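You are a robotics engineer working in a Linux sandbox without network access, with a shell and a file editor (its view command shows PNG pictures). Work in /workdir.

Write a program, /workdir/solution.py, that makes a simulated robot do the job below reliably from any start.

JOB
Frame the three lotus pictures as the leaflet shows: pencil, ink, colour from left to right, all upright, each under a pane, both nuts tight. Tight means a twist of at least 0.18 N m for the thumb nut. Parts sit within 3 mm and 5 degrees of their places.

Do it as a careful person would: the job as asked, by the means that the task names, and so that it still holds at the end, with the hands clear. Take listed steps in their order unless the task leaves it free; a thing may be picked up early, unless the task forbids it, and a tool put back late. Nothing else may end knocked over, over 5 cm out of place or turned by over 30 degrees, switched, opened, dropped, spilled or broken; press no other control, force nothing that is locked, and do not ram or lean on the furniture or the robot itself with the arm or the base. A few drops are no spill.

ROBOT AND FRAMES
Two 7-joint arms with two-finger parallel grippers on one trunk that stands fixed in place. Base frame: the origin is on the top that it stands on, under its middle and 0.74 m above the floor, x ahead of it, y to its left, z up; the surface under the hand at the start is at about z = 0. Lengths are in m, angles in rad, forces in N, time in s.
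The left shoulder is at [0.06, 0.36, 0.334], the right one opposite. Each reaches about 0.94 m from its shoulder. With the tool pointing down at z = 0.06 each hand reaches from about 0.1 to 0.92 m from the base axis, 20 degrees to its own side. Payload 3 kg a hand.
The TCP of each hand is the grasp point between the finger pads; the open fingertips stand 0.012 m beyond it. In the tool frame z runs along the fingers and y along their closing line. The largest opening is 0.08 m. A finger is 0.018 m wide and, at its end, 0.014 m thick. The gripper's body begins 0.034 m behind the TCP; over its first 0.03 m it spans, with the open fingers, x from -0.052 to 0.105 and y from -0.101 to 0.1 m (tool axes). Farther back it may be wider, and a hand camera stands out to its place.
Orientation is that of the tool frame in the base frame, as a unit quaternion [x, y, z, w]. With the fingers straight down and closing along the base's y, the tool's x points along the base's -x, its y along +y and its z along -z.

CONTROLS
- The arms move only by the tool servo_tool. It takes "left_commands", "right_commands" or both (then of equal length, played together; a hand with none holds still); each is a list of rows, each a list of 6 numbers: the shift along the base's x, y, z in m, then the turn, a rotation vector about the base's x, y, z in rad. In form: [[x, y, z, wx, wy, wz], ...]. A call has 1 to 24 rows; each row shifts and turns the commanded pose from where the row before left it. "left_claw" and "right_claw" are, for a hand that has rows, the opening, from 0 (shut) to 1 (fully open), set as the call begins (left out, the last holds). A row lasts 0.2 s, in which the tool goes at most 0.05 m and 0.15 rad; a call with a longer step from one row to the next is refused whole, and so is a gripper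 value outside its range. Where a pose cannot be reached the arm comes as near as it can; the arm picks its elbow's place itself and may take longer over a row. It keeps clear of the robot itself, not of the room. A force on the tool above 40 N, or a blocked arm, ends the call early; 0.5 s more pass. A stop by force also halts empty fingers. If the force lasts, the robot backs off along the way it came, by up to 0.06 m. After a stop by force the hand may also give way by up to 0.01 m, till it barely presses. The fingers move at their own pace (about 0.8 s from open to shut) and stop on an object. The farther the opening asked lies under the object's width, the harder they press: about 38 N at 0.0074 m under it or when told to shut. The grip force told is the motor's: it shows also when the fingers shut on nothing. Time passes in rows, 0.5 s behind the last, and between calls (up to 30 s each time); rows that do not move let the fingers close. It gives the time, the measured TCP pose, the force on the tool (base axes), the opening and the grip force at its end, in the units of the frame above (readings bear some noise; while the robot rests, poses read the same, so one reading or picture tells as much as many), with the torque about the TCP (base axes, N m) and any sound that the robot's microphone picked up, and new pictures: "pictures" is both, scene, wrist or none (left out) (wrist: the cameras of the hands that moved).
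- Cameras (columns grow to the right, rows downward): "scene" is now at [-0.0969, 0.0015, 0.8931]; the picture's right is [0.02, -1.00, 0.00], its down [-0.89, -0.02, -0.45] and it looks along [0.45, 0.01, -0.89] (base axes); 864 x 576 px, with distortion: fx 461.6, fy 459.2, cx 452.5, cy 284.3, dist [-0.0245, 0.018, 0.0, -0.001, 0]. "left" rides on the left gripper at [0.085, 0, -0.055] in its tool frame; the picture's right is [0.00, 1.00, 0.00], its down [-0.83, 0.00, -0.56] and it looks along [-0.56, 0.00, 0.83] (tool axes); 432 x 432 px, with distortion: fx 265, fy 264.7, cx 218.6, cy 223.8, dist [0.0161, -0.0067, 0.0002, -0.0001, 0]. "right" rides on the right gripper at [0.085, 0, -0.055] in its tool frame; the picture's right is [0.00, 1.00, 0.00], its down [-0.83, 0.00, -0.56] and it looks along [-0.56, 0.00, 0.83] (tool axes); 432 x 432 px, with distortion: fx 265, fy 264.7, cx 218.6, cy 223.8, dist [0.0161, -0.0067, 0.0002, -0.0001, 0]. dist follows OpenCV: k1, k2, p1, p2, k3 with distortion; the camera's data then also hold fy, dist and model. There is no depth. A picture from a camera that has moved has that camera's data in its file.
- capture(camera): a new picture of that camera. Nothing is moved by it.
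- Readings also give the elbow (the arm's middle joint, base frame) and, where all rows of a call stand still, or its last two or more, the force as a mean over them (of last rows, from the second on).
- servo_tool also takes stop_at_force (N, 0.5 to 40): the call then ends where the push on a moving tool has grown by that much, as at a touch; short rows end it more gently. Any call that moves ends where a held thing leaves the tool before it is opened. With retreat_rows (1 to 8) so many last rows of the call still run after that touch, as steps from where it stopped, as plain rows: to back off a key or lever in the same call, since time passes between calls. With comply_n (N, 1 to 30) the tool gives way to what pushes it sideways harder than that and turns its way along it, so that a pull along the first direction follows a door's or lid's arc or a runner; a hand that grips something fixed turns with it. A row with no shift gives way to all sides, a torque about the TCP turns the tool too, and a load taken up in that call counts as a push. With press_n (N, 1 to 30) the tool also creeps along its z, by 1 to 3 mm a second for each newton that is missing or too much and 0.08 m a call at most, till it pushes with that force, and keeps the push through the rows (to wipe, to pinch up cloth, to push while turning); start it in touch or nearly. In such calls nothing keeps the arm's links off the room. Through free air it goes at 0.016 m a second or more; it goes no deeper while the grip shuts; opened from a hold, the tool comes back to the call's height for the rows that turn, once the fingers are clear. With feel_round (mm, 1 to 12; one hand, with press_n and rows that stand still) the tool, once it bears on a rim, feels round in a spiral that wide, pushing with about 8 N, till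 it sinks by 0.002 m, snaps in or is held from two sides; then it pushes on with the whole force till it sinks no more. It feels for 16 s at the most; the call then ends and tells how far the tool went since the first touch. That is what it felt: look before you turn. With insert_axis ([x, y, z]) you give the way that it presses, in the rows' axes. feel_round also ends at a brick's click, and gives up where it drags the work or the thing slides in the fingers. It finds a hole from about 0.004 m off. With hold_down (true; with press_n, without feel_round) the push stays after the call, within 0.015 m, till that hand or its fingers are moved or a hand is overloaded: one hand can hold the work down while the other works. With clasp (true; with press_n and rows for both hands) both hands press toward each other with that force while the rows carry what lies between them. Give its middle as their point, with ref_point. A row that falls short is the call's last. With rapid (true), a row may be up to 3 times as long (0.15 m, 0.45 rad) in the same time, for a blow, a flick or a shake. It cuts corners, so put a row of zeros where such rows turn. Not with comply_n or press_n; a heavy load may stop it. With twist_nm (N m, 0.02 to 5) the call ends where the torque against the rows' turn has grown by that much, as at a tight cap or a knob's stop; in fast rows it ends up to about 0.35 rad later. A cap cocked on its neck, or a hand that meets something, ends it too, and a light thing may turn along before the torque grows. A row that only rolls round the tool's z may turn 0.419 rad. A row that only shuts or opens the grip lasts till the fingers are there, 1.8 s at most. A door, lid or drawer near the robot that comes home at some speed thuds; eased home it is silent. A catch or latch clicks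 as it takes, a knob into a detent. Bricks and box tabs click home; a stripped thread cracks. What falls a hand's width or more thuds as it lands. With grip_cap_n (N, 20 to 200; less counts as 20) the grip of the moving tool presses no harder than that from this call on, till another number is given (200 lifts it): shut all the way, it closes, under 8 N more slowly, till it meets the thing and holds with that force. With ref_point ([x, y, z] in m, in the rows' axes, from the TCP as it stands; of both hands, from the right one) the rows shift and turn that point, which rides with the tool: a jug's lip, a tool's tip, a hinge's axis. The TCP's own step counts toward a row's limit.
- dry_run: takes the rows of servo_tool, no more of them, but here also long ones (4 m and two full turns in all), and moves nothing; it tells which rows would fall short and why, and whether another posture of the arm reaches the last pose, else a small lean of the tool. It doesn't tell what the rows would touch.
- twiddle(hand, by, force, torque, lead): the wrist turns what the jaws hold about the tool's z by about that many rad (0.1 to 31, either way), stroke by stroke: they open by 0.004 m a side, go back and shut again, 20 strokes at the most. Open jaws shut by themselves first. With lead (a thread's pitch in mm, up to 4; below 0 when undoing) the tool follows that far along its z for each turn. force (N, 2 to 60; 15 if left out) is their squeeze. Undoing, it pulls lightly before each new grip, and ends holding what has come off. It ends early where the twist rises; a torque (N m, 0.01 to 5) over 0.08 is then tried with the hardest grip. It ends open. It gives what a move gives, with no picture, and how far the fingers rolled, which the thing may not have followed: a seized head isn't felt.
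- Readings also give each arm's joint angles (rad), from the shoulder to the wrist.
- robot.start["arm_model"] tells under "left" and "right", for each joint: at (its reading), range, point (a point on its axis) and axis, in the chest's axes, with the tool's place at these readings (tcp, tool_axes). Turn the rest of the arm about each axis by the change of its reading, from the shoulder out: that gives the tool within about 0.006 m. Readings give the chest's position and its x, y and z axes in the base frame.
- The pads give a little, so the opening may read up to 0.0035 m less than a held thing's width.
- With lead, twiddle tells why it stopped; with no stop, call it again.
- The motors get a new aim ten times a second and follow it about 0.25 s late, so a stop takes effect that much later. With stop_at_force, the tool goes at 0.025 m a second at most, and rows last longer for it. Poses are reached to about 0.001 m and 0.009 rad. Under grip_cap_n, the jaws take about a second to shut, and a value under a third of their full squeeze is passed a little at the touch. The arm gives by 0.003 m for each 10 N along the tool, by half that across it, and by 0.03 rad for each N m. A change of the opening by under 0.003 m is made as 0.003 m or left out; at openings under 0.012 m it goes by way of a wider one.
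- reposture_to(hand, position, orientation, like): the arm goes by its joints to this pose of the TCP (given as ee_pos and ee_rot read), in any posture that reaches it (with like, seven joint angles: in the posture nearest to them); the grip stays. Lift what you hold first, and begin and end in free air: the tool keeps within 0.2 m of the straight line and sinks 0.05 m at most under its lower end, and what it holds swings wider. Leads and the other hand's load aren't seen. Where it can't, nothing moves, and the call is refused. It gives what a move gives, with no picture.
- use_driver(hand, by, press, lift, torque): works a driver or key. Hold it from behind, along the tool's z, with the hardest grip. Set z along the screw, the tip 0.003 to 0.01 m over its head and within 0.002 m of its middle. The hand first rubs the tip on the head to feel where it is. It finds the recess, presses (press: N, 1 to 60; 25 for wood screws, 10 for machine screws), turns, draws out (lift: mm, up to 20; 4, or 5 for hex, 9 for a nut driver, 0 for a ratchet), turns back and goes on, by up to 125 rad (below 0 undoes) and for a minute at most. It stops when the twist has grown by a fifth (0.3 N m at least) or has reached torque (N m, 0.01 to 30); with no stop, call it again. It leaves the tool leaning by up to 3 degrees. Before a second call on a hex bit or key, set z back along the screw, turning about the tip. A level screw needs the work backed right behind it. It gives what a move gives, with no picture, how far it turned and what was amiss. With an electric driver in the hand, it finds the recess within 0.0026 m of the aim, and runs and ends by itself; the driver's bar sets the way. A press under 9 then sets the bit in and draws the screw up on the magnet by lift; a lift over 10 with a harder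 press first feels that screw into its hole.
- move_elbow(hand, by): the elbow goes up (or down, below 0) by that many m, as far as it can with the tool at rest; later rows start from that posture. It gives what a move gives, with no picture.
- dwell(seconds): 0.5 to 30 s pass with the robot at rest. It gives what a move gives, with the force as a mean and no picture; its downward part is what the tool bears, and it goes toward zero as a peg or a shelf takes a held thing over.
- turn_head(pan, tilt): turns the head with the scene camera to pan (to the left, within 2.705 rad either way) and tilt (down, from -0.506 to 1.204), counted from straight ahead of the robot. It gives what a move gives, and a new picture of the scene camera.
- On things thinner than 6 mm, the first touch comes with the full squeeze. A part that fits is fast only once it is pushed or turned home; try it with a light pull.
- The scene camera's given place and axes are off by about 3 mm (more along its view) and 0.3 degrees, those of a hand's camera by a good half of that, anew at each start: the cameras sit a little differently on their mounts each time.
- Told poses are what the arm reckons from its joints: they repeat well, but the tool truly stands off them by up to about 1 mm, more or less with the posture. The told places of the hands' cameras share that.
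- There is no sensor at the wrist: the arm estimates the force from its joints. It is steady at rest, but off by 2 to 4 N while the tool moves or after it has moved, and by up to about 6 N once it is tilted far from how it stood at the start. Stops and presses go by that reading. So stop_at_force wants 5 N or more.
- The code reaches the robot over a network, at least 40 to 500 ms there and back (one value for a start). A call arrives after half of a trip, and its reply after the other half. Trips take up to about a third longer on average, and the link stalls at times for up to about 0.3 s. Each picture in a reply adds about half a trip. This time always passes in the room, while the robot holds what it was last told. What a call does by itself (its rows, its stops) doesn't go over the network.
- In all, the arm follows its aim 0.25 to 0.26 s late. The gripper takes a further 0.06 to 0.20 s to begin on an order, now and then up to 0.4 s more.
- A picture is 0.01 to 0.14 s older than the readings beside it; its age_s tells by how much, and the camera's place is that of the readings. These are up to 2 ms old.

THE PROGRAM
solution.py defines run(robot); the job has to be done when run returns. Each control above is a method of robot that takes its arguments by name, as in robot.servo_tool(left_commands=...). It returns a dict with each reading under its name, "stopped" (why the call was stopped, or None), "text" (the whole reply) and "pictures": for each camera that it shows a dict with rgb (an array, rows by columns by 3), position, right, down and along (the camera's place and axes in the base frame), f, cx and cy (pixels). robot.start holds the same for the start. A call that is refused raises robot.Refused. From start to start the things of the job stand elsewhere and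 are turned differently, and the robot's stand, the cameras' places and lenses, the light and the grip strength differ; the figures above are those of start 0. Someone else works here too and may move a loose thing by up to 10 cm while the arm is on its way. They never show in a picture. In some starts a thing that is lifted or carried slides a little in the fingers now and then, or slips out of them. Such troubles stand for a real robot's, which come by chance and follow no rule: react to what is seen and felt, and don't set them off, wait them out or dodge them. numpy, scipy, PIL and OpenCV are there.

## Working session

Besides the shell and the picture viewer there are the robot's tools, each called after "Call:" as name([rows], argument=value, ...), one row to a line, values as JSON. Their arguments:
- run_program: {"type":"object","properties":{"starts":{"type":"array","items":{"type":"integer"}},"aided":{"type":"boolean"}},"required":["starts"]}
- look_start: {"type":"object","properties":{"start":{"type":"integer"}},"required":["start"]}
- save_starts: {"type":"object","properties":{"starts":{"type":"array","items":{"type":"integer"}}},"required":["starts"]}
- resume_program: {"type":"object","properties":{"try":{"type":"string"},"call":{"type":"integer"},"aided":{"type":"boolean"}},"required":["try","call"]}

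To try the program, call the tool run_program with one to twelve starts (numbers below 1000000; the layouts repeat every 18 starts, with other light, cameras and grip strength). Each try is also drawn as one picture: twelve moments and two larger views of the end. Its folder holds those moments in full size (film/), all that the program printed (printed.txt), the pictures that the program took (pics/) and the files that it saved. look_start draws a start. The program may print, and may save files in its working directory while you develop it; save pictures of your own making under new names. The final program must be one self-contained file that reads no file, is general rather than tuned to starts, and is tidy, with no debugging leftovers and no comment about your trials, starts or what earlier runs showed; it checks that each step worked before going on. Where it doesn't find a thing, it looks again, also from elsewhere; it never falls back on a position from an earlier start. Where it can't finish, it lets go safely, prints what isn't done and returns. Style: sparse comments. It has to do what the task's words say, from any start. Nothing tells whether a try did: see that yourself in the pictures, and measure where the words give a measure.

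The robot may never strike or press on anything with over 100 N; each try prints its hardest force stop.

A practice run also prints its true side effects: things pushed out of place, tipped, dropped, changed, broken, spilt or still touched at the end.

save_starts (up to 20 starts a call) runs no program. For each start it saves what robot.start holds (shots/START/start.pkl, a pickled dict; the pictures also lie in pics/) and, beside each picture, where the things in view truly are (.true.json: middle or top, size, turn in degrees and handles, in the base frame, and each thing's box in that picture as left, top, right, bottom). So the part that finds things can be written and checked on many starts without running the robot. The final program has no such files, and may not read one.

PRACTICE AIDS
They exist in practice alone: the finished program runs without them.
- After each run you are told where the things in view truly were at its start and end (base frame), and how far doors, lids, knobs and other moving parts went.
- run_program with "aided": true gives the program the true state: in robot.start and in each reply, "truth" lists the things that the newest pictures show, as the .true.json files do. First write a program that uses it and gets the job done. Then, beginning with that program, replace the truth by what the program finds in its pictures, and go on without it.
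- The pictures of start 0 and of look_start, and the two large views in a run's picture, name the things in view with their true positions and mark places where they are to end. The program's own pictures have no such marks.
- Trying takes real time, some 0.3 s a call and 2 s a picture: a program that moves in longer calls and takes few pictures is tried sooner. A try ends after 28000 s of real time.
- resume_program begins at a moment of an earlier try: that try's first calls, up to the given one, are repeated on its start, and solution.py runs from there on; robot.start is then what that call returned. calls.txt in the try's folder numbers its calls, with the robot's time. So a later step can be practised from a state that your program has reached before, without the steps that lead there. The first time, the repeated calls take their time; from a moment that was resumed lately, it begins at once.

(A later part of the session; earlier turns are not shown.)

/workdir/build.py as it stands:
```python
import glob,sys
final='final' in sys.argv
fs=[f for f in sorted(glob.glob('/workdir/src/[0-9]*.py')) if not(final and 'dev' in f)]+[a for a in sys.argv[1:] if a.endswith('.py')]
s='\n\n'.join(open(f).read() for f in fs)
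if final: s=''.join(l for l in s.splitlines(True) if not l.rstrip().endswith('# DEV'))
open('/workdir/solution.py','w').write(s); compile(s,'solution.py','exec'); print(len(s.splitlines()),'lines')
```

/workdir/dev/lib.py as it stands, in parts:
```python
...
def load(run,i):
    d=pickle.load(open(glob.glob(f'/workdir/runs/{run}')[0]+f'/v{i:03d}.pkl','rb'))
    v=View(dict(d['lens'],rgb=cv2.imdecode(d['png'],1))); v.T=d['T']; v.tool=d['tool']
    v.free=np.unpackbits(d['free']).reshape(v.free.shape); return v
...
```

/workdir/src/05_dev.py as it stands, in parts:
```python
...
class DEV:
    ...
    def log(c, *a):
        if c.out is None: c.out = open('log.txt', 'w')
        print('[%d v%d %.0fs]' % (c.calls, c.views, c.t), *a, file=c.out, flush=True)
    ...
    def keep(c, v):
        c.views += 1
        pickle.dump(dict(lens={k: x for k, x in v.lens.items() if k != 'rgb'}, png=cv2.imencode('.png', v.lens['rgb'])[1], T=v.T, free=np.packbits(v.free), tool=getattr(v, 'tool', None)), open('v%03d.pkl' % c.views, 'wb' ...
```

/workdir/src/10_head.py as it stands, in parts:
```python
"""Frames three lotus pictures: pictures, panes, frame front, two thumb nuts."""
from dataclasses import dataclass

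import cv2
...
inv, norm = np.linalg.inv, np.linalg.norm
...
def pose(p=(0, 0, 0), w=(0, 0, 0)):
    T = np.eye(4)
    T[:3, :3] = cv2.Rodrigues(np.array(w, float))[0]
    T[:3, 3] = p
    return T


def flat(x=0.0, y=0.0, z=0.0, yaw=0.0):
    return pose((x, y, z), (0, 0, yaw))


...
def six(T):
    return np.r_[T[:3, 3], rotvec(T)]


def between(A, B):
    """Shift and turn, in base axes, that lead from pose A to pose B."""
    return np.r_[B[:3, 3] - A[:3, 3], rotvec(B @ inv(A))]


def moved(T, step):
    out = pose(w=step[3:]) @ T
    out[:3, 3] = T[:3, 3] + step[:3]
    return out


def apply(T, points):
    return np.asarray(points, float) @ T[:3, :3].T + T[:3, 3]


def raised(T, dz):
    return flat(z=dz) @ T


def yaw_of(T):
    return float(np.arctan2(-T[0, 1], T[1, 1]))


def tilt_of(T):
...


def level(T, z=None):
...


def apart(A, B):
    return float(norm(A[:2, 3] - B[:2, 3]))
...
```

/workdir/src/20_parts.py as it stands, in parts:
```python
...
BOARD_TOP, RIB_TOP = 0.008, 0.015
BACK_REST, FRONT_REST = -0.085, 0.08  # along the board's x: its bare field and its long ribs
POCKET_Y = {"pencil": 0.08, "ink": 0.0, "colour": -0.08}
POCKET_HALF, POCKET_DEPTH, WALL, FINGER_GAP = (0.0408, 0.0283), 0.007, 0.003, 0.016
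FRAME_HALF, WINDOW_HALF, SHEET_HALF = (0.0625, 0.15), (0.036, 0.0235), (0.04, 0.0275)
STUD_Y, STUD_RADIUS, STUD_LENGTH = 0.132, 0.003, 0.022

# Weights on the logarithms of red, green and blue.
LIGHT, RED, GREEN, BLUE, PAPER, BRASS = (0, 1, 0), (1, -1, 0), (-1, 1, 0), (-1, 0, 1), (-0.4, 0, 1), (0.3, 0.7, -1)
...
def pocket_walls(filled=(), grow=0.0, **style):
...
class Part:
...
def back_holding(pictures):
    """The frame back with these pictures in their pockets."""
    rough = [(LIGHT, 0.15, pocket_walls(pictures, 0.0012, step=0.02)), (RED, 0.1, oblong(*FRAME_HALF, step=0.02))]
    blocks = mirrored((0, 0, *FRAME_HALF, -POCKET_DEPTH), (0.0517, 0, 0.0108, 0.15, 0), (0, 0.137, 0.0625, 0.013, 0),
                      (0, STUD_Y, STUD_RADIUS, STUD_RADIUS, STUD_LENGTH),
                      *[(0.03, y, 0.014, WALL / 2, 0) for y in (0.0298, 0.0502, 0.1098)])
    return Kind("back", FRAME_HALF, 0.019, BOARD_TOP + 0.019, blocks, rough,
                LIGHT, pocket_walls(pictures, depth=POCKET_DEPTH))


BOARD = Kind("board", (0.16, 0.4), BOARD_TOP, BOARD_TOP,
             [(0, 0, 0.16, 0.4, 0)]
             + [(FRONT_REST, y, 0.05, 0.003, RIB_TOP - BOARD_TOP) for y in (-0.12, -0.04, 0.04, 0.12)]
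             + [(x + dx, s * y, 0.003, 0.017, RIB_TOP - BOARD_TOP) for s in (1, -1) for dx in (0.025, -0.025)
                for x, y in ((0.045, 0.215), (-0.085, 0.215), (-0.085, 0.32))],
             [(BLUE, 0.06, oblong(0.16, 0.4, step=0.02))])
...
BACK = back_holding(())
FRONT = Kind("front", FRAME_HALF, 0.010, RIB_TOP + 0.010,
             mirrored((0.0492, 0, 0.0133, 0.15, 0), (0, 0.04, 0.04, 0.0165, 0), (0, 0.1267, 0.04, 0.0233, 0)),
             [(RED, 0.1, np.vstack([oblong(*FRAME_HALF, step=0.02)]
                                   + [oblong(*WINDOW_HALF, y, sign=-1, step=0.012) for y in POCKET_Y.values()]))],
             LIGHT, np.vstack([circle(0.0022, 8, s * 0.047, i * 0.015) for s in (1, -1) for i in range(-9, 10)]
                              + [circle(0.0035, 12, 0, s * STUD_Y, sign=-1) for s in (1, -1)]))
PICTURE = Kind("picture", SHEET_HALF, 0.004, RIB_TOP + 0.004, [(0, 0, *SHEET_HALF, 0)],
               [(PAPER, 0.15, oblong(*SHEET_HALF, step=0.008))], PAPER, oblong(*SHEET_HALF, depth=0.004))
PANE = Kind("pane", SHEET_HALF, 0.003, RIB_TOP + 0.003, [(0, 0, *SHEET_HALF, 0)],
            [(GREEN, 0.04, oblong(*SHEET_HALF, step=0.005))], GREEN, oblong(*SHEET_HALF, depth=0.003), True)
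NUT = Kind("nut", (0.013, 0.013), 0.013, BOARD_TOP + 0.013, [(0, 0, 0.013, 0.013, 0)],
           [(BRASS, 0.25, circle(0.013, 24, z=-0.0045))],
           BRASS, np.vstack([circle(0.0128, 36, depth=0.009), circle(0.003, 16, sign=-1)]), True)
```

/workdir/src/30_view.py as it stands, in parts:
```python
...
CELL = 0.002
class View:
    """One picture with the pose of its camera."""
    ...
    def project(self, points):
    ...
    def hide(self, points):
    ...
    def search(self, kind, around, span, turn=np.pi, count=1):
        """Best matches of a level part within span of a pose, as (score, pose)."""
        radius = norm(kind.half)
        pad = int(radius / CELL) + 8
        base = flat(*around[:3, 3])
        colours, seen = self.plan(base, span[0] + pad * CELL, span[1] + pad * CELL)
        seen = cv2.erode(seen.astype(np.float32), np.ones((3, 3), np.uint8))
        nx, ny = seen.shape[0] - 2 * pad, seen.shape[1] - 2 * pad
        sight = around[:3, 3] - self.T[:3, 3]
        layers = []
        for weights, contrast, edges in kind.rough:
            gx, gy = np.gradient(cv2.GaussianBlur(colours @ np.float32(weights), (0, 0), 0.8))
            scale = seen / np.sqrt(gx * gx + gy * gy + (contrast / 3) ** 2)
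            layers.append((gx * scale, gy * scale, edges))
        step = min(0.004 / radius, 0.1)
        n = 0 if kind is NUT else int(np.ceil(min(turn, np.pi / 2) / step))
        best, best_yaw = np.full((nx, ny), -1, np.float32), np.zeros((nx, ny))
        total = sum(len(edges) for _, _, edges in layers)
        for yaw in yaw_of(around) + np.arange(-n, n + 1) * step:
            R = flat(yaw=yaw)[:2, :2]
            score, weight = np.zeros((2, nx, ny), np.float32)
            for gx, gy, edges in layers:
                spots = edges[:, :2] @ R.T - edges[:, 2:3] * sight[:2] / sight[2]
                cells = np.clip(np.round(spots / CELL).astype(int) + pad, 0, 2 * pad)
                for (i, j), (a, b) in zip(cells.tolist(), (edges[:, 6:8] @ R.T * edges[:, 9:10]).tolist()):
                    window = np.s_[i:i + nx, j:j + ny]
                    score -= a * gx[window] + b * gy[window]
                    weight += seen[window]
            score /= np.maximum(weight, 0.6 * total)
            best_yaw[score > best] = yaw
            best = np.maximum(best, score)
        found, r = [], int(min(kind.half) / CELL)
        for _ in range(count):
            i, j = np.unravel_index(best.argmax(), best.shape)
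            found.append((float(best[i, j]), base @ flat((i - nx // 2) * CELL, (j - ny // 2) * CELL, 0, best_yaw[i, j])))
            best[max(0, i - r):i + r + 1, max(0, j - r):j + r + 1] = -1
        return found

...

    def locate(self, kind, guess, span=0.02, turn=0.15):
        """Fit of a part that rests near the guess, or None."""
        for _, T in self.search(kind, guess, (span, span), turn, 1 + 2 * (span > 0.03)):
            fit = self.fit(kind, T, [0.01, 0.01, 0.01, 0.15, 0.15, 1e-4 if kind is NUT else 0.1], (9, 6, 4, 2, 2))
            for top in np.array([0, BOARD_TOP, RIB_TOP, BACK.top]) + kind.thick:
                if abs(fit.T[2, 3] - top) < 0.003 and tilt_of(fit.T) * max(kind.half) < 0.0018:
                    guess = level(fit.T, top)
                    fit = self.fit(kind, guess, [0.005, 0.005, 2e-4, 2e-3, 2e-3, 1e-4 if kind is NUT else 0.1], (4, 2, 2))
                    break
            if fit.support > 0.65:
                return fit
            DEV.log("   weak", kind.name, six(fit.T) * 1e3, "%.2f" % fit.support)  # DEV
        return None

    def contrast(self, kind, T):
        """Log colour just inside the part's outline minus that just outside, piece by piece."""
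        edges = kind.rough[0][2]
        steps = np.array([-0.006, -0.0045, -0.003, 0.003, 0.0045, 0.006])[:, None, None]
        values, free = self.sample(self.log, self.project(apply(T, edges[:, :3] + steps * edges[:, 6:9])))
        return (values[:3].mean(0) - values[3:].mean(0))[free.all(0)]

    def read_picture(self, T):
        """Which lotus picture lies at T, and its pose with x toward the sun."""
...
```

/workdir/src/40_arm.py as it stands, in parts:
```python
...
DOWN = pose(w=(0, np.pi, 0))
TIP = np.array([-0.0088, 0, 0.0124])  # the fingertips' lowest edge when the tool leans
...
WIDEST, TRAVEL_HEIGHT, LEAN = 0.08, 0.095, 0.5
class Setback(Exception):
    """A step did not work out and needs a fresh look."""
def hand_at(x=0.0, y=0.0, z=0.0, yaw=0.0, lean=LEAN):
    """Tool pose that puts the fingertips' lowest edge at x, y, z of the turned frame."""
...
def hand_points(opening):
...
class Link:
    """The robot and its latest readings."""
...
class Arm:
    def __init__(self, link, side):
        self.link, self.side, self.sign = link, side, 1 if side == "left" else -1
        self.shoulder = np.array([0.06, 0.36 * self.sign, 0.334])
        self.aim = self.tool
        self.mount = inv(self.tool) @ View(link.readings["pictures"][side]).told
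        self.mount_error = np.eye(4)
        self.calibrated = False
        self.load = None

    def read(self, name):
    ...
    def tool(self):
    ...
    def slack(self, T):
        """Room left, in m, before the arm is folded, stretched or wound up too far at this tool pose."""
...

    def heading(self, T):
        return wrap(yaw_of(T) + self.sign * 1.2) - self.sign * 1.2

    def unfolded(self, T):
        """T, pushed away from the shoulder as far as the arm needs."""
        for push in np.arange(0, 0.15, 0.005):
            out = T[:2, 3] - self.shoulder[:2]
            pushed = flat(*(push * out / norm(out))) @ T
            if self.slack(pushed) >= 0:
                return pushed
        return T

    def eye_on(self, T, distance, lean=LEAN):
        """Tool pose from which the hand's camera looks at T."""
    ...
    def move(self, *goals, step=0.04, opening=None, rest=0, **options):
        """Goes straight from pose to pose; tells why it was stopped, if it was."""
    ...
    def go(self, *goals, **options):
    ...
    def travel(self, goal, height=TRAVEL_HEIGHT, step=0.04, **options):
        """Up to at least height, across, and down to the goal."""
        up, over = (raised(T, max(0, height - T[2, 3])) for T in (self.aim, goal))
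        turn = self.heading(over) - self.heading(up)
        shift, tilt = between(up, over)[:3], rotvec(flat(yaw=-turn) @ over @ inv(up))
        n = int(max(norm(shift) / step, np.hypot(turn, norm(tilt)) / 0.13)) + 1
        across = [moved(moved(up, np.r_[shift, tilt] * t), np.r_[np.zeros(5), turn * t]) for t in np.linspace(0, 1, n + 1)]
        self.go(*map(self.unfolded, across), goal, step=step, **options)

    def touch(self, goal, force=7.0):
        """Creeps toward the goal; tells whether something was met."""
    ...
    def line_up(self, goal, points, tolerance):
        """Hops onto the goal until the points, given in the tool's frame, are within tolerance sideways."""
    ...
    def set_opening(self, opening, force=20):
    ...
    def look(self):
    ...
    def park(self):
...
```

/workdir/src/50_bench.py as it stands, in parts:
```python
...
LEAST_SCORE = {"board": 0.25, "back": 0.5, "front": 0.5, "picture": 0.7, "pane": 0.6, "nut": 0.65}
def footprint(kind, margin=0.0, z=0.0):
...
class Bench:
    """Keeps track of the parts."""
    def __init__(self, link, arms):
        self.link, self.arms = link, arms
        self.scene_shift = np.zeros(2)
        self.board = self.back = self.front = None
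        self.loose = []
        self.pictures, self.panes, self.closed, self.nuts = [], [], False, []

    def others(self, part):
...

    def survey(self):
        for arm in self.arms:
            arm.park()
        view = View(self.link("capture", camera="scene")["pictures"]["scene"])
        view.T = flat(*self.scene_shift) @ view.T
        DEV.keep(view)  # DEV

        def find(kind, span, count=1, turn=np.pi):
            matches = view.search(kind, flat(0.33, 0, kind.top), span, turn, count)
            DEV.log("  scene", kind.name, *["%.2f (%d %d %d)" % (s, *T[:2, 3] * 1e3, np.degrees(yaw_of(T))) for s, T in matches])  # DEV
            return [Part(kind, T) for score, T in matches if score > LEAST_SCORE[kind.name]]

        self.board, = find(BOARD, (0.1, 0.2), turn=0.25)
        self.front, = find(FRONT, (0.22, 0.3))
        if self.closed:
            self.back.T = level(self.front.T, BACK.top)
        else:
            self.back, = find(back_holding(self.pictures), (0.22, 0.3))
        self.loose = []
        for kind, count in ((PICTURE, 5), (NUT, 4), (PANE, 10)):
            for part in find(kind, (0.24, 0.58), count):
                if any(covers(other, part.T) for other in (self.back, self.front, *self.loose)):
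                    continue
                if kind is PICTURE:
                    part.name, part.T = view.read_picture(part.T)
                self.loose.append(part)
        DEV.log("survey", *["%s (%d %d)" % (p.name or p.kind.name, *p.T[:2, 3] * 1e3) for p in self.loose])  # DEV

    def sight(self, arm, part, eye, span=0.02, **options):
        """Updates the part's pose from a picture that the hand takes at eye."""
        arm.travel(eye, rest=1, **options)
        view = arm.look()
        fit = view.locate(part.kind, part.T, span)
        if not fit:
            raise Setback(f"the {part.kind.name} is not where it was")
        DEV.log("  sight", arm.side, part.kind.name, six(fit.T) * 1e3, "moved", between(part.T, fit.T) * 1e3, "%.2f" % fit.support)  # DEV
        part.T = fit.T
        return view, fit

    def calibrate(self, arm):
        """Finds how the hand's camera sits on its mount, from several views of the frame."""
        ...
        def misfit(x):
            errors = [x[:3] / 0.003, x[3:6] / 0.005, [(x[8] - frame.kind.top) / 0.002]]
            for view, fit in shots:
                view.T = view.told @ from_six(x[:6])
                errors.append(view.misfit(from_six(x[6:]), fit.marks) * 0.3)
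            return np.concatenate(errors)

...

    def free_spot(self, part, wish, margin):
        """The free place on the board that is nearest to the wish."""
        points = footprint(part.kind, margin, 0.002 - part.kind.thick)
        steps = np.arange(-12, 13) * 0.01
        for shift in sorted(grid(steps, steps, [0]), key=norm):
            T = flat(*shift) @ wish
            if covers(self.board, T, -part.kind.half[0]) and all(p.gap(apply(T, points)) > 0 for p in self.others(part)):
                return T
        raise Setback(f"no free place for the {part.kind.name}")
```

```bash
cd /workdir && python - <<'E'
import re
s=open('src/20_parts.py').read()
s=s.replace("LIGHT, pocket_walls(pictures, depth=POCKET_DEPTH))","LIGHT, pocket_walls(POCKET_Y, depth=POCKET_DEPTH))")
s=s.replace("STUD_Y, STUD_RADIUS, STUD_LENGTH = 0.132, 0.003, 0.022\n","STUD_Y, STUD_RADIUS, STUD_LENGTH = 0.132, 0.003, 0.022\nTHREAD_LENGTH, THREAD_PITCH_MM = 0.006, 1.0\n")
open('src/20_parts.py','w').write(s)

s=open('src/30_view.py').read()
s=s.replace('"""Best matches of a level part within span of a pose, as (score, pose)."""','"""Best matches of a part in the plane of a pose and within span of it, as (score, pose)."""')
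s=s.replace("        base = flat(*around[:3, 3])\n","").replace("self.plan(base, span[0]","self.plan(around, span[0]")
s=s.replace("sight = around[:3, 3] - self.T[:3, 3]","sight = apply(inv(around), self.T[:3, 3])")
s=s.replace("for yaw in yaw_of(around) + np.arange(-n, n + 1) * step:","for yaw in np.arange(-n, n + 1) * step:")
s=s.replace("            found.append((float(best[i, j]), base @ flat((i - nx // 2) * CELL, (j - ny // 2) * CELL, 0, best_yaw[i, j])))",
"            place = flat((i - nx // 2) * CELL, (j - ny // 2) * CELL, 0, best_yaw[i, j])\n            found.append((float(best[i, j]), around @ place))")
a=s.index("    def locate"); b=s.index("    def contrast")
s=s[:a]+'''    def guesses(self, kind, T, span):
        """Poses to start a fit from: as known, then nearby, then higher, lower and tilted."""
        yield T
        sight = T[:3, 3] - self.T[:3, 3]
        slopes = (0.4, 0.8) if kind is NUT else (0.2, 0.45) if kind.half == SHEET_HALF else (0.12,)
        tilts = [(0, 0, 0)] + [(s * np.cos(a), s * np.sin(a), 0) for s in slopes for a in np.arange(8) * np.pi / 4]
        for tilt in tilts:
            for z in (kind.top, kind.top + 0.012, kind.top - 0.008):
                around = flat(*(sight * (z - T[2, 3]) / sight[2])) @ level(T) @ pose(w=tilt)
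                score, match = self.search(kind, around, (span, span), 0.25)[0]
                if score > 0.4:
                    yield match

    def locate(self, kind, T, span=0.02):
        """Fit of a part that rests near T, or None."""
        turn, best = 1e-4 if kind is NUT else 0.1, None
        for guess in self.guesses(kind, T, span):
            fit = self.fit(kind, guess, [0.01, 0.01, 0.01, 0.15, 0.15, turn])
            if fit.T[2, 3] > kind.thick - 0.005 and (not best or fit.support > best.support):
                best = fit
                if fit.support > 0.85:
                    break
        DEV.log("   best", kind.name, best and (six(best.T) * 1e3, round(best.support, 2))) if not best or best.support < 0.85 else 0  # DEV
        if not best or best.support < 0.65:
            return None
        for top in np.array([0, BOARD_TOP, RIB_TOP, BACK.top]) + kind.thick:
            if abs(best.T[2, 3] - top) < 0.002 and tilt_of(best.T) * max(kind.half) < 0.0015:
                return self.fit(kind, level(best.T, top), [0.005, 0.005, 2e-4, 2e-3, 2e-3, turn], (4, 2, 2))
        return best

'''+s[b:]
open('src/30_view.py','w').write(s)

s=open('src/40_arm.py').read()
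s=s.replace('''goal, step=step, **options)
''','''goal, step=step, **options)
        self.aim = moved(self.aim, 0.5 * between(self.aim, self.tool))
''')
s=s.replace("        self.load = None\n","        self.load = self.grip = self.hold = None\n")
open('src/40_arm.py','w').write(s)

s=open('src/50_bench.py').read()
a=s.index("    def survey"); b=s.index("    def sight")
s=s[:a]+'''    def survey(self):
        """Finds the parts in a picture of the scene camera."""
        for arm in self.arms:
            arm.park()
        view = View(self.link("capture", camera="scene")["pictures"]["scene"])
        view.T = flat(*self.scene_shift) @ view.T
        DEV.keep(view)  # DEV

        def find(kind, span, turn=np.pi):
            score, T = view.search(kind, flat(0.33, 0, kind.top), span, turn)[0]
            DEV.log("  scene", kind.name, "%.2f (%d %d %d)" % (score, *T[:2, 3] * 1e3, np.degrees(yaw_of(T))))  # DEV
            if score < LEAST_SCORE[kind.name]:
                raise Setback(f"the {kind.name} is not in sight")
            return Part(kind, T)

        self.board, self.front = find(BOARD, (0.12, 0.2), 0.25), find(FRONT, (0.22, 0.3))
        if self.closed:
            self.back.T = level(self.front.T, BACK.top)
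            self.front.T = raised(self.back.T, FRONT.thick)
        else:
            self.back = find(back_holding(self.pictures), (0.22, 0.3))
        self.loose = []
        self.gather(view, self.board.T @ flat(-0.03), (0.21, 0.52))

    def gather(self, view, around, span):
        """Adds the pictures, nuts and panes in a view that are not yet accounted for."""
        pockets = [self.back.T @ flat(y=POCKET_Y[name]) for name in self.pictures]
        for kind, count in ((PICTURE, 5), (NUT, 5), (PANE, 14)):
            for score, T in view.search(kind, level(around, kind.top), span, count=count):
                known = [p.T for p in self.loose]
                if kind is NUT:
                    known += [self.back.T @ flat(y=y) for y in self.nuts] + [K @ flat(*SUN) for K in pockets]
                    known += [p.T @ flat(*SUN) for p in self.loose if p.name == "colour"]
                elif kind is PANE:
                    known += [p.T @ flat(y=y) for p in (self.back, self.front) for y in POCKET_Y.values()]
                else:
                    known += pockets
                known += [K for k, K in self.mistaken if k is kind]
                pixels = view.project([K[:3, 3] for K in known + [T, T @ flat(0.009)]])
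                if score < LEAST_SCORE[kind.name] or any(norm(pixels[:-2] - pixels[-2], axis=1) < norm(pixels[-1] - pixels[-2])):
                    continue
                name, T = view.read_picture(T) if kind is PICTURE else ("", T)
                self.loose.append(Part(kind, T, name))
                DEV.log("  scene", name or kind.name, "%.2f (%d %d %d)" % (score, *T[:2, 3] * 1e3, np.degrees(yaw_of(T))))  # DEV

'''+s[b:]
s=s.replace("        self.loose = []\n        self.pictures,","        self.loose, self.mistaken = [], []\n        self.pictures,")
s=s.replace("(x[8] - frame.kind.top) / 0.002","(x[8] - z) / 0.0001")
s=s.replace('''    def free_spot(self, part, wish, margin):
        """The free place on the board that is nearest to the wish."""''','''    def free_spots(self, part, wish, margin):
        """Free places on the board for a part, the nearest to the wish first."""''')
s=s.replace('''                return T
        raise Setback(f"no free place for the {part.kind.name}")''','''                yield T''')
open('src/50_bench.py','w').write(s)
s=open('src/20_parts.py').read()
s=s.replace("STUD_Y, STUD_RADIUS, STUD_LENGTH =","SUN = (0.022, -0.011)\nSTUD_Y, STUD_RADIUS, STUD_LENGTH =")
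open('src/20_parts.py','w').write(s)
E
cat > src/60_job.py <<'E'
# ---------------------------------------------------------------- the job

TWIST, LEAST_TWIST = 0.28, 0.22
MOST_SETBACKS = 10


@dataclass
class Grip:
    hand: np.ndarray  # the tool's pose in the part's frame
    width: float
    opening: float
    force: float


def grips(kind, upright=False):
    """Ways to hold a part, best first."""
    if kind.half == SHEET_HALF:
        return [Grip(hand_at(FINGER_GAP - 0.0012 - POCKET_DEPTH / np.tan(lean), 0, -0.0005 - kind.thick, yaw, lean),
                     0.055, opening, 20)
                for yaw in (0, np.pi) for lean in (LEAN, 0.6, 0.7) for opening in (0.064, 0.061)]
    if kind is FRONT:
        return [Grip(hand_at(0.012, y, -0.008, yaw, lean), 0.033, 0.046, 200)
                for yaw in (0, np.pi) for lean in (0.3, 0) for y in (0.04, -0.04)]
    if kind is NUT:
        return [Grip(hand_at(0 if lean else -TIP[0], 0, -0.0108, yaw, lean), 0.025, 0.036, 30)
                for lean in ((0,) if upright else (0, 0.3, 0.6))
                for yaw in sorted(np.arange(-11, 13) * np.pi / 12, key=abs)]
    return [Grip(hand_at(0.034, y, -0.006, yaw, 0), 0.0234, 0.036, 200) for yaw in (0, np.pi) for y in (0.04, -0.04)]


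class Job:
    def __init__(self, robot):
        self.link = Link(robot)
        self.arms = [Arm(self.link, "left"), Arm(self.link, "right")]
        self.bench = Bench(self.link, self.arms)
        self.back_settled = False

    def engage(self, arm):
        for other in self.arms:
            if other is not arm:
                other.park()
        self.bench.calibrate(arm)
        return arm

    def by_side(self, part):
        return sorted(self.arms, key=lambda arm: -arm.sign * (part.T[1, 3] - self.bench.board.T[1, 3] + 0.05))

    def plan(self, part, target, upright=False):
        """An arm and a grip that take the part to its target, and what is in the fingers' way."""
        options = []
        for arm in self.by_side(part):
            for grip in grips(part.kind, upright):
                if not arm.reaches(part.T @ grip.hand, target @ grip.hand):
                    continue
                points = apply(raised(part.T @ grip.hand, 0.003), hand_points(grip.opening))
                gap, nearest = min(((p.gap(points), p) for p in self.bench.others(part)), key=lambda g: g[0])
                if gap > 0.002:
                    return arm, grip, None
                options.append((gap, arm, grip, nearest))
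        if not options:
            return None, None, None
        gap, arm, grip, nearest = max(options, key=lambda o: o[0])
        DEV.log("  tight", part.kind.name, nearest.kind.name, gap)  # DEV
        return arm, grip, nearest if gap < 0.001 else None

    def inspect(self, arm, part):
        """Takes a close look at a part and at its neighbours."""
        bench = self.bench
        try:
            view, _ = bench.sight(arm, part, arm.eye_on(pose(part.T[:3, 3]), 0.19), opening=WIDEST)
        except Setback:
            bench.mistaken.append((part.kind, part.T))
            raise
        if part.kind is PICTURE:
            part.name, part.T = view.read_picture(part.T)
        for other in bench.loose:
            if other is not part and apart(other.T, part.T) < 0.1:
                other.T = (view.locate(other.kind, other.T, 0.01) or other).T

    def pick(self, arm, part, grip):
        self.bench.sight(arm, part, raised(part.T @ grip.hand, 0.04), 0.006)
        goal = part.T @ grip.hand
        arm.go(raised(goal, 0.025), opening=grip.opening, grip_cap_n=grip.force, step=0.01, rest=1)
        if not arm.touch(goal) and arm.tool[2, 3] - goal[2, 3] > 0.0007:
            arm.touch(moved(arm.aim, between(arm.tool, goal)))
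        DEV.log("  at grip", between(goal, arm.tool) * 1e3, arm.read("joint angles"))  # DEV
        if arm.tool[2, 3] - goal[2, 3] > max(0.002, 0.3 * min(part.kind.thick, 0.012)):
            raise Setback(f"something is in the way of the {part.kind.name}")
        width = arm.set_opening(0, grip.force)
        DEV.log("  shut", width, arm.read("grip_force"))  # DEV
        if abs(width - grip.width + 0.0007) > 0.003:
            raise Setback(f"the grip missed the {part.kind.name}")
        arm.load, arm.grip, arm.hold = part, grip, inv(arm.tool) @ part.T
        arm.go(raised(arm.aim, 0.01), step=0.005)

    def carry(self, arm, goal, floor):
        """Takes the load to the goal, its underside no lower than floor on the way."""
        hand = goal @ inv(arm.hold)
        arm.travel(arm.unfolded(hand), floor + arm.load.kind.thick + hand[2, 3] - goal[2, 3], step=0.02, rest=1)

    def check_hold(self, arm):
        """Measures how the load sits in the fingers, and blanks it out of the view that is returned."""
        view, kind = arm.look(), arm.load.kind
        spread = [0.005, 0.005, 0.002, 0.02, 0.02, 1e-4] if kind is NUT else [0.005, 0.002, 0.002, 0.02, 0.1, 0.02]
        fits = [view.fit(kind, view.tool @ arm.hold, spread, reaches) for reaches in ((4, 2, 2), (20, 12, 7, 4, 2, 2))]
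        fit = max(fits, key=lambda f: f.support)
        DEV.log("  hold", six(inv(view.tool @ arm.hold) @ fit.T) * 1e3, ["%.2f" % f.support for f in fits], len(fit.marks[0]))  # DEV
        if fit.support < 0.6:
            raise Setback(f"the {kind.name} is not seen in the hand")
        arm.hold = inv(view.tool) @ fit.T
        view.hide(apply(fit.T, footprint(kind, 0.003)))
        return view

    def release(self, arm):
        arm.load.T, arm.load = arm.tool @ arm.hold, None
        arm.set_opening(arm.grip.width + 0.005, arm.grip.force)
        arm.go(raised(arm.aim, 0.012), step=0.004)

    def rest_for(self, part):
        """Places to set a part down out of the way."""
        board = self.bench.board.T
        if part.kind is FRONT:
            return self.bench.free_spots(part, board @ flat(FRONT_REST, 0, FRONT.top - BOARD_TOP), 0.004)
        if part is self.bench.back:
            return self.bench.free_spots(part, board @ flat(BACK_REST, 0, BACK.thick), 0.01)
        wish = flat(*part.T[:2, 3], BOARD_TOP + part.kind.thick, yaw_of(part.T))
        return self.bench.free_spots(part, wish, 0.026 if part.kind is NUT else 0.016)

    def set_down(self, arm, spot):
        self.carry(arm, raised(spot, 0.025), 0.033 if arm.load.kind.half == FRAME_HALF else 0.056)
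        self.check_hold(arm)
        arm.go(raised(spot @ inv(arm.hold), 0.012), step=0.006)
        arm.touch(raised(spot @ inv(arm.hold), -0.01))
        self.release(arm)

    def put_aside(self, part):
        DEV.log("ASIDE", part.kind.name)  # DEV
        self.inspect(self.engage(self.by_side(part)[0]), part)
        for spot in self.rest_for(part):
            if part.kind is NUT and not any(arm.reaches(spot @ DOWN, margin=0.01) for arm in self.arms):
                continue
            arm, grip, _ = self.plan(part, spot)
            if arm:
                self.pick(self.engage(arm), part, grip)
                return self.set_down(arm, spot)
        raise Setback(f"the {part.kind.name} cannot be moved")

    def insert(self, part, seat, depth):
        """Lowers a part by depth into its seat on the frame; returns the arm that holds it there, or None
        where something else had to come first."""
        bench, name, upright = self.bench, part.name, part.kind is NUT
        frame = bench.front if bench.closed else bench.back
        arm, grip, _ = self.plan(part, frame.T @ seat, upright)
        DEV.log("INSERT", part.kind.name, part.name, arm and arm.side)  # DEV
        if not arm or upright and tilt_of(part.T) > 0.15:
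            return self.put_aside(part)
        self.engage(arm)
        bench.sight(arm, frame, arm.unfolded(raised(frame.T @ seat @ grip.hand, 0.055)), opening=WIDEST)
        self.inspect(arm, part)
        chosen, grip, blocker = self.plan(part, frame.T @ seat, upright)
        if blocker in bench.loose or blocker is bench.front and not bench.closed:
            return self.put_aside(blocker)
        if chosen is not arm or part.name != name or upright and tilt_of(part.T) > 0.15:
            return None
        self.pick(arm, part, grip)
        aside = flat(*{"front": (0.055, 0, 0.035), "nut": (0, 0, 0.025)}.get(part.kind.name, (-0.0175, 0, 0.05)))
        ends = [(0, s * STUD_Y, 0) if part.kind is FRONT else (*(s * np.array(part.kind.half)), 0) for s in (1, -1)]
        for attempt in range(5):
            self.carry(arm, frame.T @ seat @ aside, 0.058)
            view = self.check_hold(arm)
            fit = view.fit(frame.kind, frame.T, [0.003, 0.003, 2e-4, 2e-3, 2e-3, 0.02], (4, 2, 2))
            DEV.log("  frame again", between(frame.T @ seat, fit.T @ seat) * 1e3, "%.2f" % fit.support, len(fit.marks[0]))  # DEV
            if fit.support < 0.5:
                raise Setback("the frame is not where it was")
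            if attempt or apart(fit.T @ seat, frame.T @ seat) > 0.0007:
                frame.T = fit.T
            goal = level(frame.T) @ seat @ inv(arm.hold)
            arm.line_up(raised(goal, depth + 0.0015), apply(arm.hold, ends), 0.0003)
            arm.touch(raised(arm.aim, -depth - 0.0055), 6)
            DEV.log("  seated", part.kind.name, between(goal, arm.tool) * 1e3)  # DEV
            if upright and arm.tool[2, 3] - goal[2, 3] > 0.003:
                arm.move(rest=4, press_n=6, feel_round=3)
            if arm.tool[2, 3] - goal[2, 3] < min(0.35 * depth, 0.002):
                return arm
            arm.go(raised(arm.aim, depth + 0.005), step=0.006)
        raise Setback(f"the {part.kind.name} does not go in")

    def find(self, kind, name=""):
        bench = self.bench
        for part in bench.loose:
            if part.kind is kind and part.name == name:
                return part
        if not bench.closed and apart(bench.front.T, bench.board.T @ flat(FRONT_REST)) > 0.02:
            self.put_aside(bench.front)
        raise Setback(f"no {name} {kind.name} in sight")

    def lay(self, kind, name):
        bench = self.bench
        part = self.find(kind, name if kind is PICTURE else "")
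        seat = flat(0, POCKET_Y[name], -PANE.thick if kind is PICTURE else 0)
        arm = self.insert(part, seat, kind.thick - seat[2, 3])
        if arm:
            self.release(arm)
            bench.loose.remove(part)
            (bench.pictures if kind is PICTURE else bench.panes).append(name)
            bench.back.kind = back_holding(bench.pictures)

    def close(self):
        arm = self.insert(self.bench.front, flat(z=FRONT.thick), STUD_LENGTH)
        if arm:
            self.release(arm)
            self.bench.closed = True

    def fasten(self):
        bench = self.bench
        nut = self.find(NUT)
        y = max({STUD_Y, -STUD_Y} - set(bench.nuts), key=lambda y: apart(bench.front.T @ flat(y=y), nut.T))
        arm = self.insert(nut, flat(0, y, NUT.thick + THREAD_LENGTH), STUD_LENGTH - FRONT.thick - THREAD_LENGTH)
        if not arm:
            return
        arm.load = None
        bench.loose.remove(nut)
        bench.nuts.append(y)
        for by, torque in ((31, TWIST), (14, TWIST), (3, LEAST_TWIST)):
            reply = self.link("twiddle", hand=arm.side, by=by, torque=torque, lead=THREAD_PITCH_MM)
            if reply["stopped"]:
                break
        arm.aim = arm.tool
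        arm.go(raised(arm.aim, 0.03), step=0.01)
        arm.look()  # DEV

    def settle_back(self):
        """Moves a frame back that is turned or hangs over the board's edge onto the board."""
        bench = self.bench
        self.engage(self.arms[0])
        rest = bench.board.T @ flat(BACK_REST)
        if apart(rest, bench.back.T) > 0.02 or abs(yaw_of(inv(rest) @ bench.back.T)) > 0.12:
            self.put_aside(bench.back)
        self.back_settled = True

    def steps_left(self):
        bench = self.bench
        steps = [] if self.back_settled else [("frame back laid ready", self.settle_back)]
        for kind, done in ((PICTURE, bench.pictures), (PANE, bench.panes)):
            steps += [(f"{name} {kind.name}", partial(self.lay, kind, name)) for name in POCKET_Y if name not in done]
        steps += [("frame front", self.close)] * (not bench.closed)
        return steps + [("thumb nut", self.fasten)] * (2 - len(bench.nuts))

    def let_go(self, arm):
        """Sets down whatever the hand still holds, and lifts it clear."""
        if arm.load and abs(arm.read("width") - arm.grip.width) < 0.005:
            with suppress(Setback):
                self.carry(arm, raised(arm.load.T, 0.02), 0.06)
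            arm.touch(raised(arm.aim, -0.07))
            with suppress(Setback):
                self.release(arm)
        elif arm.read("width") > 0.004:
            arm.set_opening(arm.read("width") + 0.005)
        arm.load = None
        arm.move(arm.unfolded(raised(arm.aim, max(0, TRAVEL_HEIGHT - arm.aim[2, 3]))), step=0.01)

    def run(self):
        for arm in self.arms:
            arm.move(raised(arm.aim, 0.04))
        setbacks, surveyed = 0, False
        for _ in range(40):
            if not self.steps_left() or setbacks > MOST_SETBACKS:
                break
            try:
                if not surveyed:
                    self.bench.survey()
                    surveyed = True
                self.steps_left()[0][1]()
            except Setback as setback:
                print(f"Setback: {setback}")
                DEV.log("SETBACK", setback)  # DEV
                setbacks, surveyed = setbacks + 1, False
                for arm in self.arms:
                    self.let_go(arm)
        for arm in self.arms:
            with suppress(Setback):
                arm.park()
        left = [name for name, _ in self.steps_left()]
        print("Not done: " + ", ".join(left) if left else "The pictures are framed.")


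def run(robot):
    Job(robot).run()
E
python - <<'E'
s=open('/workdir/src/10_head.py').read()
s=s.replace("from dataclasses import dataclass\n","from contextlib import suppress\nfrom dataclasses import dataclass\nfrom functools import partial\n")
open('/workdir/src/10_head.py','w').write(s)
s=open('/workdir/src/40_arm.py').read()
s=s.replace('''    def heading(self, T):''','''    def reaches(self, *poses, margin=0.0):
        return all(self.slack(raised(T, dz)) >= margin for T in poses for dz in (0, 0.04))

    def heading(self, T):''')
open('/workdir/src/40_arm.py','w').write(s)
E
python build.py
```

```text
993 lines
```

Call:
run_program(starts=[0,1,3,6,9,12])

```text
start 0: the program ran to its end; ended at 540 s after 246 calls; force stops 0; side effects: none; picture: runs/012_start0/film.png
truly, at the start (base frame, m): frame back middle [0.27, 0.03, 0.029], turned -90.0 degrees; pencil picture middle [0.4, 0.245, 0.017], turned -90.0 degrees; acrylic pane middle [0.4, -0.184, 0.017], turned -91.0 degrees; ink picture middle [0.27, 0.35, 0.017], turned -90.0 degrees; acrylic pane middle [0.27, -0.29, 0.017], turned -90.0 degrees; colour picture middle [0.27, 0.245, 0.017], turned -90.0 degrees; acrylic pane middle [0.27, -0.185, 0.017], turned -90.0 degrees; frame front middle [0.434, -0.087, 0.022], turned -97.0 degrees; thumb nut middle [0.373, 0.429, 0.015], turned 157.0 degrees; thumb nut middle [0.321, -0.359, 0.015], turned 127.0 degrees; framing leaflet middle [0.625, 0.03, 0.133], turned -90.0 degrees; framing board middle [0.355, 0.03, 0.008], turned -90.0 degrees
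truly, at the end (base frame, m): frame back middle [0.27, 0.038, 0.029], turned -90.0 degrees; pencil picture middle [0.271, 0.119, 0.022], turned -90.0 degrees; acrylic pane middle [0.27, -0.042, 0.026], turned -91.0 degrees; ink picture middle [0.271, 0.039, 0.022], turned -90.0 degrees; acrylic pane middle [0.271, 0.039, 0.026], turned -90.0 degrees; colour picture middle [0.271, -0.042, 0.022], turned -90.0 degrees; acrylic pane middle [0.271, 0.119, 0.026], turned -90.0 degrees; frame front middle [0.436, 0.033, 0.02], turned -90.0 degrees; thumb nut middle [0.373, 0.429, 0.015], turned 157.0 degrees; thumb nut middle [0.321, -0.359, 0.015], turned 127.0 degrees
Setback: the pane is not where it was
Setback: the pane is not where it was
Setback: the right hand did not arrive (stopped in row 1 (right hand): the held thing left the tool; the commanded pose is now the measured one)
Setback: the pane is not where it was
Setback: no  pane in sight
Setback: no  pane in sight
Setback: no  pane in sight
Setback: the pane is not where it was
Setback: no  pane in sight
Setback: no  pane in sight
Setback: no  pane in sight
Not done: colour pane, frame front, thumb nut, thumb nut

start 1: the program ran to its end; ended at 588 s after 351 calls; force stops 0; side effects: none; picture: runs/012_start1/film.png
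truly, at the start (base frame, m): frame back middle [0.27, 0.03, 0.029], turned -90.0 degrees; pencil picture middle [0.4, 0.245, 0.017], turned -90.0 degrees; acrylic pane middle [0.4, -0.185, 0.017], turned -90.0 degrees; ink picture middle [0.27, 0.35, 0.017], turned -90.0 degrees; acrylic pane middle [0.27, -0.29, 0.017], turned -90.0 degrees; colour picture middle [0.27, 0.245, 0.017], turned -90.0 degrees; acrylic pane middle [0.27, -0.185, 0.017], turned -90.0 degrees; frame front middle [0.432, 0.059, 0.02], turned 85.0 degrees; thumb nut middle [0.352, 0.381, 0.015], turned -78.0 degrees; thumb nut middle [0.437, -0.251, 0.015], turned -25.0 degrees; framing leaflet middle [0.625, 0.03, 0.133], turned -90.0 degrees; framing board middle [0.355, 0.03, 0.008], turned -90.0 degrees
truly, at the end (base frame, m): frame back middle [0.27, 0.035, 0.029], turned -90.0 degrees; pencil picture middle [0.27, 0.116, 0.022], turned -90.0 degrees; acrylic pane middle [0.271, -0.045, 0.026], turned -90.0 degrees; ink picture middle [0.271, 0.036, 0.022], turned -90.0 degrees; acrylic pane middle [0.271, 0.035, 0.026], turned -90.0 degrees; colour picture middle [0.27, -0.045, 0.022], turned -90.0 degrees; acrylic pane middle [0.271, 0.115, 0.026], turned -90.0 degrees; frame front middle [0.448, 0.024, 0.02], turned 92.0 degrees; thumb nut middle [0.352, 0.381, 0.015], turned -78.0 degrees; thumb nut middle [0.437, -0.251, 0.015], turned -25.0 degrees
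Setback: the front cannot be moved
Setback: the pane does not go in
Setback: the right hand did not arrive (stopped in row 2 (right hand): the held thing left the tool; the commanded pose is now the measured one)
Setback: the pane is not where it was
Setback: no  pane in sight
Setback: the pane is not where it was
Setback: the pane is not where it was
Setback: the pane is not where it was
Setback: the pane is not where it was
Setback: no  pane in sight
Setback: the pane is not where it was
Not done: colour pane, frame front, thumb nut, thumb nut

start 3: the program ran to its end; ended at 300 s after 104 calls; force stops 0; side effects: none; picture: runs/012_start3/film.png
truly, at the start (base frame, m): frame back middle [0.228, 0.048, 0.029], turned 100.0 degrees; pencil picture middle [0.385, 0.245, 0.017], turned -93.0 degrees; acrylic pane middle [0.363, -0.184, 0.017], turned -93.0 degrees; ink picture middle [0.261, 0.357, 0.017], turned -93.0 degrees; acrylic pane middle [0.228, -0.282, 0.017], turned -93.0 degrees; colour picture middle [0.255, 0.252, 0.017], turned -93.0 degrees; acrylic pane middle [0.234, -0.177, 0.017], turned -93.0 degrees; frame front middle [0.409, 0.029, 0.02], turned -93.0 degrees; thumb nut middle [0.411, 0.312, 0.015], turned 83.0 degrees; thumb nut middle [0.389, -0.244, 0.015], turned -9.0 degrees; framing leaflet middle [0.635, 0.019, 0.133], turned -90.0 degrees
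truly, at the end (base frame, m): frame back middle [0.228, 0.048, 0.029], turned 100.0 degrees; pencil picture middle [0.385, 0.245, 0.017], turned -93.0 degrees; acrylic pane middle [0.363, -0.184, 0.017], turned -93.0 degrees; ink picture middle [0.261, 0.357, 0.017], turned -93.0 degrees; acrylic pane middle [0.228, -0.282, 0.017], turned -93.0 degrees; colour picture middle [0.255, 0.252, 0.017], turned -93.0 degrees; acrylic pane middle [0.234, -0.177, 0.017], turned -93.0 degrees; frame front middle [0.409, 0.029, 0.02], turned -93.0 degrees; thumb nut middle [0.411, 0.312, 0.015], turned 83.0 degrees; thumb nut middle [0.389, -0.244, 0.015], turned -9.0 degrees
Setback: the back cannot be moved
Setback: the back cannot be moved
Setback: the back cannot be moved
Setback: the back cannot be moved
Setback: the back cannot be moved
Setback: the back cannot be moved
Setback: the back cannot be moved
Setback: the back cannot be moved
Setback: the back cannot be moved
Setback: the back cannot be moved
Setback: the back cannot be moved
Not done: frame back laid ready, pencil picture, ink picture, colour picture, pencil pane, ink pane, colour pane, frame front, thumb nut, thumb nut

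start 6: the program ran to its end; ended at 645 s after 357 calls; force stops 1, the hardest at 42 N; side effects: none; picture: runs/012_start6/film.png
truly, at the start (base frame, m): frame back middle [0.27, -0.07, 0.029], turned -90.0 degrees; pencil picture middle [0.4, 0.145, 0.017], turned -90.0 degrees; acrylic pane middle [0.4, -0.285, 0.017], turned -90.0 degrees; ink picture middle [0.27, 0.25, 0.017], turned -90.0 degrees; acrylic pane middle [0.27, -0.39, 0.017], turned -90.0 degrees; colour picture middle [0.27, 0.145, 0.017], turned -90.0 degrees; acrylic pane middle [0.27, -0.285, 0.017], turned -90.0 degrees; frame front middle [0.435, -0.07, 0.02], turned -90.0 degrees; thumb nut middle [0.313, 0.337, 0.011], turned 26.0 degrees; thumb nut middle [0.408, -0.36, 0.015], turned 71.0 degrees; framing leaflet middle [0.625, -0.07, 0.133], turned -90.0 degrees; framing board middle [0.355, -0.07, 0.008], turned -90.0 degrees
truly, at the end (base frame, m): frame back middle [0.271, -0.061, 0.029], turned -90.0 degrees; pencil picture middle [0.271, 0.02, 0.022], turned -90.0 degrees; acrylic pane middle [0.271, -0.06, 0.026], turned -90.0 degrees; ink picture middle [0.271, -0.061, 0.022], turned -90.0 degrees; acrylic pane middle [0.27, -0.39, 0.017], turned -90.0 degrees; colour picture middle [0.271, -0.141, 0.022], turned -90.0 degrees; acrylic pane middle [0.271, 0.02, 0.026], turned -91.0 degrees; frame front middle [0.436, -0.069, 0.02], turned -90.0 degrees; thumb nut middle [0.313, 0.337, 0.011], turned 26.0 degrees; thumb nut middle [0.408, -0.36, 0.015], turned 71.0 degrees
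Setback: the pane does not go in
Setback: the front cannot be moved
Setback: something is in the way of the pane
Setback: no  pane in sight
Setback: the left hand did not arrive (out of reach)
Setback: the left hand did not arrive (stopped in row 8 (left hand): the force on the tool passed its limit at 42 N (the readings are from after the stop); the commanded pose is now the measured one)
Setback: the pane is not where it was
Setback: the pane cannot be moved
Setback: something is in the way of the pane
Setback: the pane is not where it was
Setback: the pane is not where it was
Not done: colour pane, frame front, thumb nut, thumb nut

start 9: the program ran to its end; ended at 338 s after 204 calls; force stops 0; side effects: none; picture: runs/012_start9/film.png
truly, at the start (base frame, m): frame back middle [0.181, -0.095, 0.029], turned -82.0 degrees; pencil picture middle [0.366, 0.136, 0.017], turned -87.0 degrees; acrylic pane middle [0.389, -0.294, 0.017], turned -87.0 degrees; ink picture middle [0.23, 0.234, 0.017], turned -87.0 degrees; acrylic pane middle [0.264, -0.405, 0.017], turned -87.0 degrees; colour picture middle [0.236, 0.129, 0.017], turned -87.0 degrees; acrylic pane middle [0.259, -0.301, 0.017], turned -87.0 degrees; frame front middle [0.412, -0.077, 0.02], turned -87.0 degrees; thumb nut middle [0.309, 0.343, 0.007], turned -60.0 degrees; thumb nut middle [0.343, -0.46, 0.015], turned 65.0 degrees; framing leaflet middle [0.633, -0.048, 0.133], turned -90.0 degrees; framing board middle [0.332, -0.081, 0.008], turned -87.0 degrees
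truly, at the end (base frame, m): frame back middle [0.252, -0.077, 0.029], turned -87.0 degrees; pencil picture middle [0.248, 0.004, 0.022], turned -87.0 degrees; acrylic pane middle [0.251, -0.078, 0.026], turned -86.0 degrees; ink picture middle [0.253, -0.078, 0.022], turned -87.0 degrees; acrylic pane middle [0.264, -0.405, 0.017], turned -87.0 degrees; colour picture middle [0.257, -0.158, 0.022], turned -87.0 degrees; acrylic pane middle [0.247, 0.002, 0.026], turned -87.0 degrees; frame front middle [0.412, -0.077, 0.02], turned -87.0 degrees; thumb nut middle [0.309, 0.343, 0.007], turned -60.0 degrees; thumb nut middle [0.343, -0.46, 0.015], turned 65.0 degrees
Setback: no  pane in sight
Setback: no  pane in sight
Setback: no  pane in sight
Setback: no  pane in sight
Setback: no  pane in sight
Setback: no  pane in sight
Setback: no  pane in sight
Setback: no  pane in sight
Setback: no  pane in sight
Setback: no  pane in sight
Setback: no  pane in sight
Not done: colour pane, frame front, thumb nut, thumb nut

start 12: the program ran to its end; ended at 252 s after 139 calls; force stops 0; side effects: none; picture: runs/012_start12/film.png
truly, at the start (base frame, m): frame back middle [0.266, 0.035, 0.029], turned -90.0 degrees; pencil picture middle [0.396, 0.25, 0.017], turned -90.0 degrees; acrylic pane middle [0.397, -0.18, 0.017], turned -90.0 degrees; ink picture middle [0.265, 0.355, 0.017], turned -90.0 degrees; acrylic pane middle [0.268, -0.285, 0.017], turned -90.0 degrees; colour picture middle [0.266, 0.25, 0.017], turned -90.0 degrees; acrylic pane middle [0.267, -0.18, 0.017], turned -90.0 degrees; frame front middle [0.431, 0.035, 0.02], turned -90.0 degrees; thumb nut middle [0.358, 0.336, 0.015], turned 6.0 degrees; thumb nut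 middle [0.392, -0.239, 0.015], turned -34.0 degrees; framing leaflet middle [0.63, 0.026, 0.133], turned -91.0 degrees; framing board middle [0.351, 0.035, 0.008], turned -90.0 degrees
truly, at the end (base frame, m): frame back middle [0.267, 0.039, 0.029], turned -90.0 degrees; pencil picture middle [0.266, 0.119, 0.022], turned -90.0 degrees; acrylic pane middle [0.397, -0.18, 0.017], turned -90.0 degrees; ink picture middle [0.267, 0.039, 0.022], turned -90.0 degrees; acrylic pane middle [0.268, -0.285, 0.017], turned -90.0 degrees; colour picture middle [0.258, 0.113, 0.029], turned -89.0 degrees; acrylic pane middle [0.267, -0.18, 0.017], turned -90.0 degrees; frame front middle [0.431, 0.035, 0.02], turned -90.0 degrees; thumb nut middle [0.358, 0.336, 0.015], turned 6.0 degrees; thumb nut middle [0.392, -0.239, 0.015], turned -34.0 degrees
Setback: the left hand did not arrive (stopped in row 11 (left hand): the held thing left the tool; the commanded pose is now the measured one)
Setback: no colour picture in sight
Setback: no colour picture in sight
Setback: no colour picture in sight
Setback: no colour picture in sight
Setback: no colour picture in sight
Setback: no colour picture in sight
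Setback: no colour picture in sight
Setback: no colour picture in sight
Setback: no colour picture in sight
Setback: no colour picture in sight
Not done: colour picture, pencil pane, ink pane, colour pane, frame front, thumb nut, thumb nut
```

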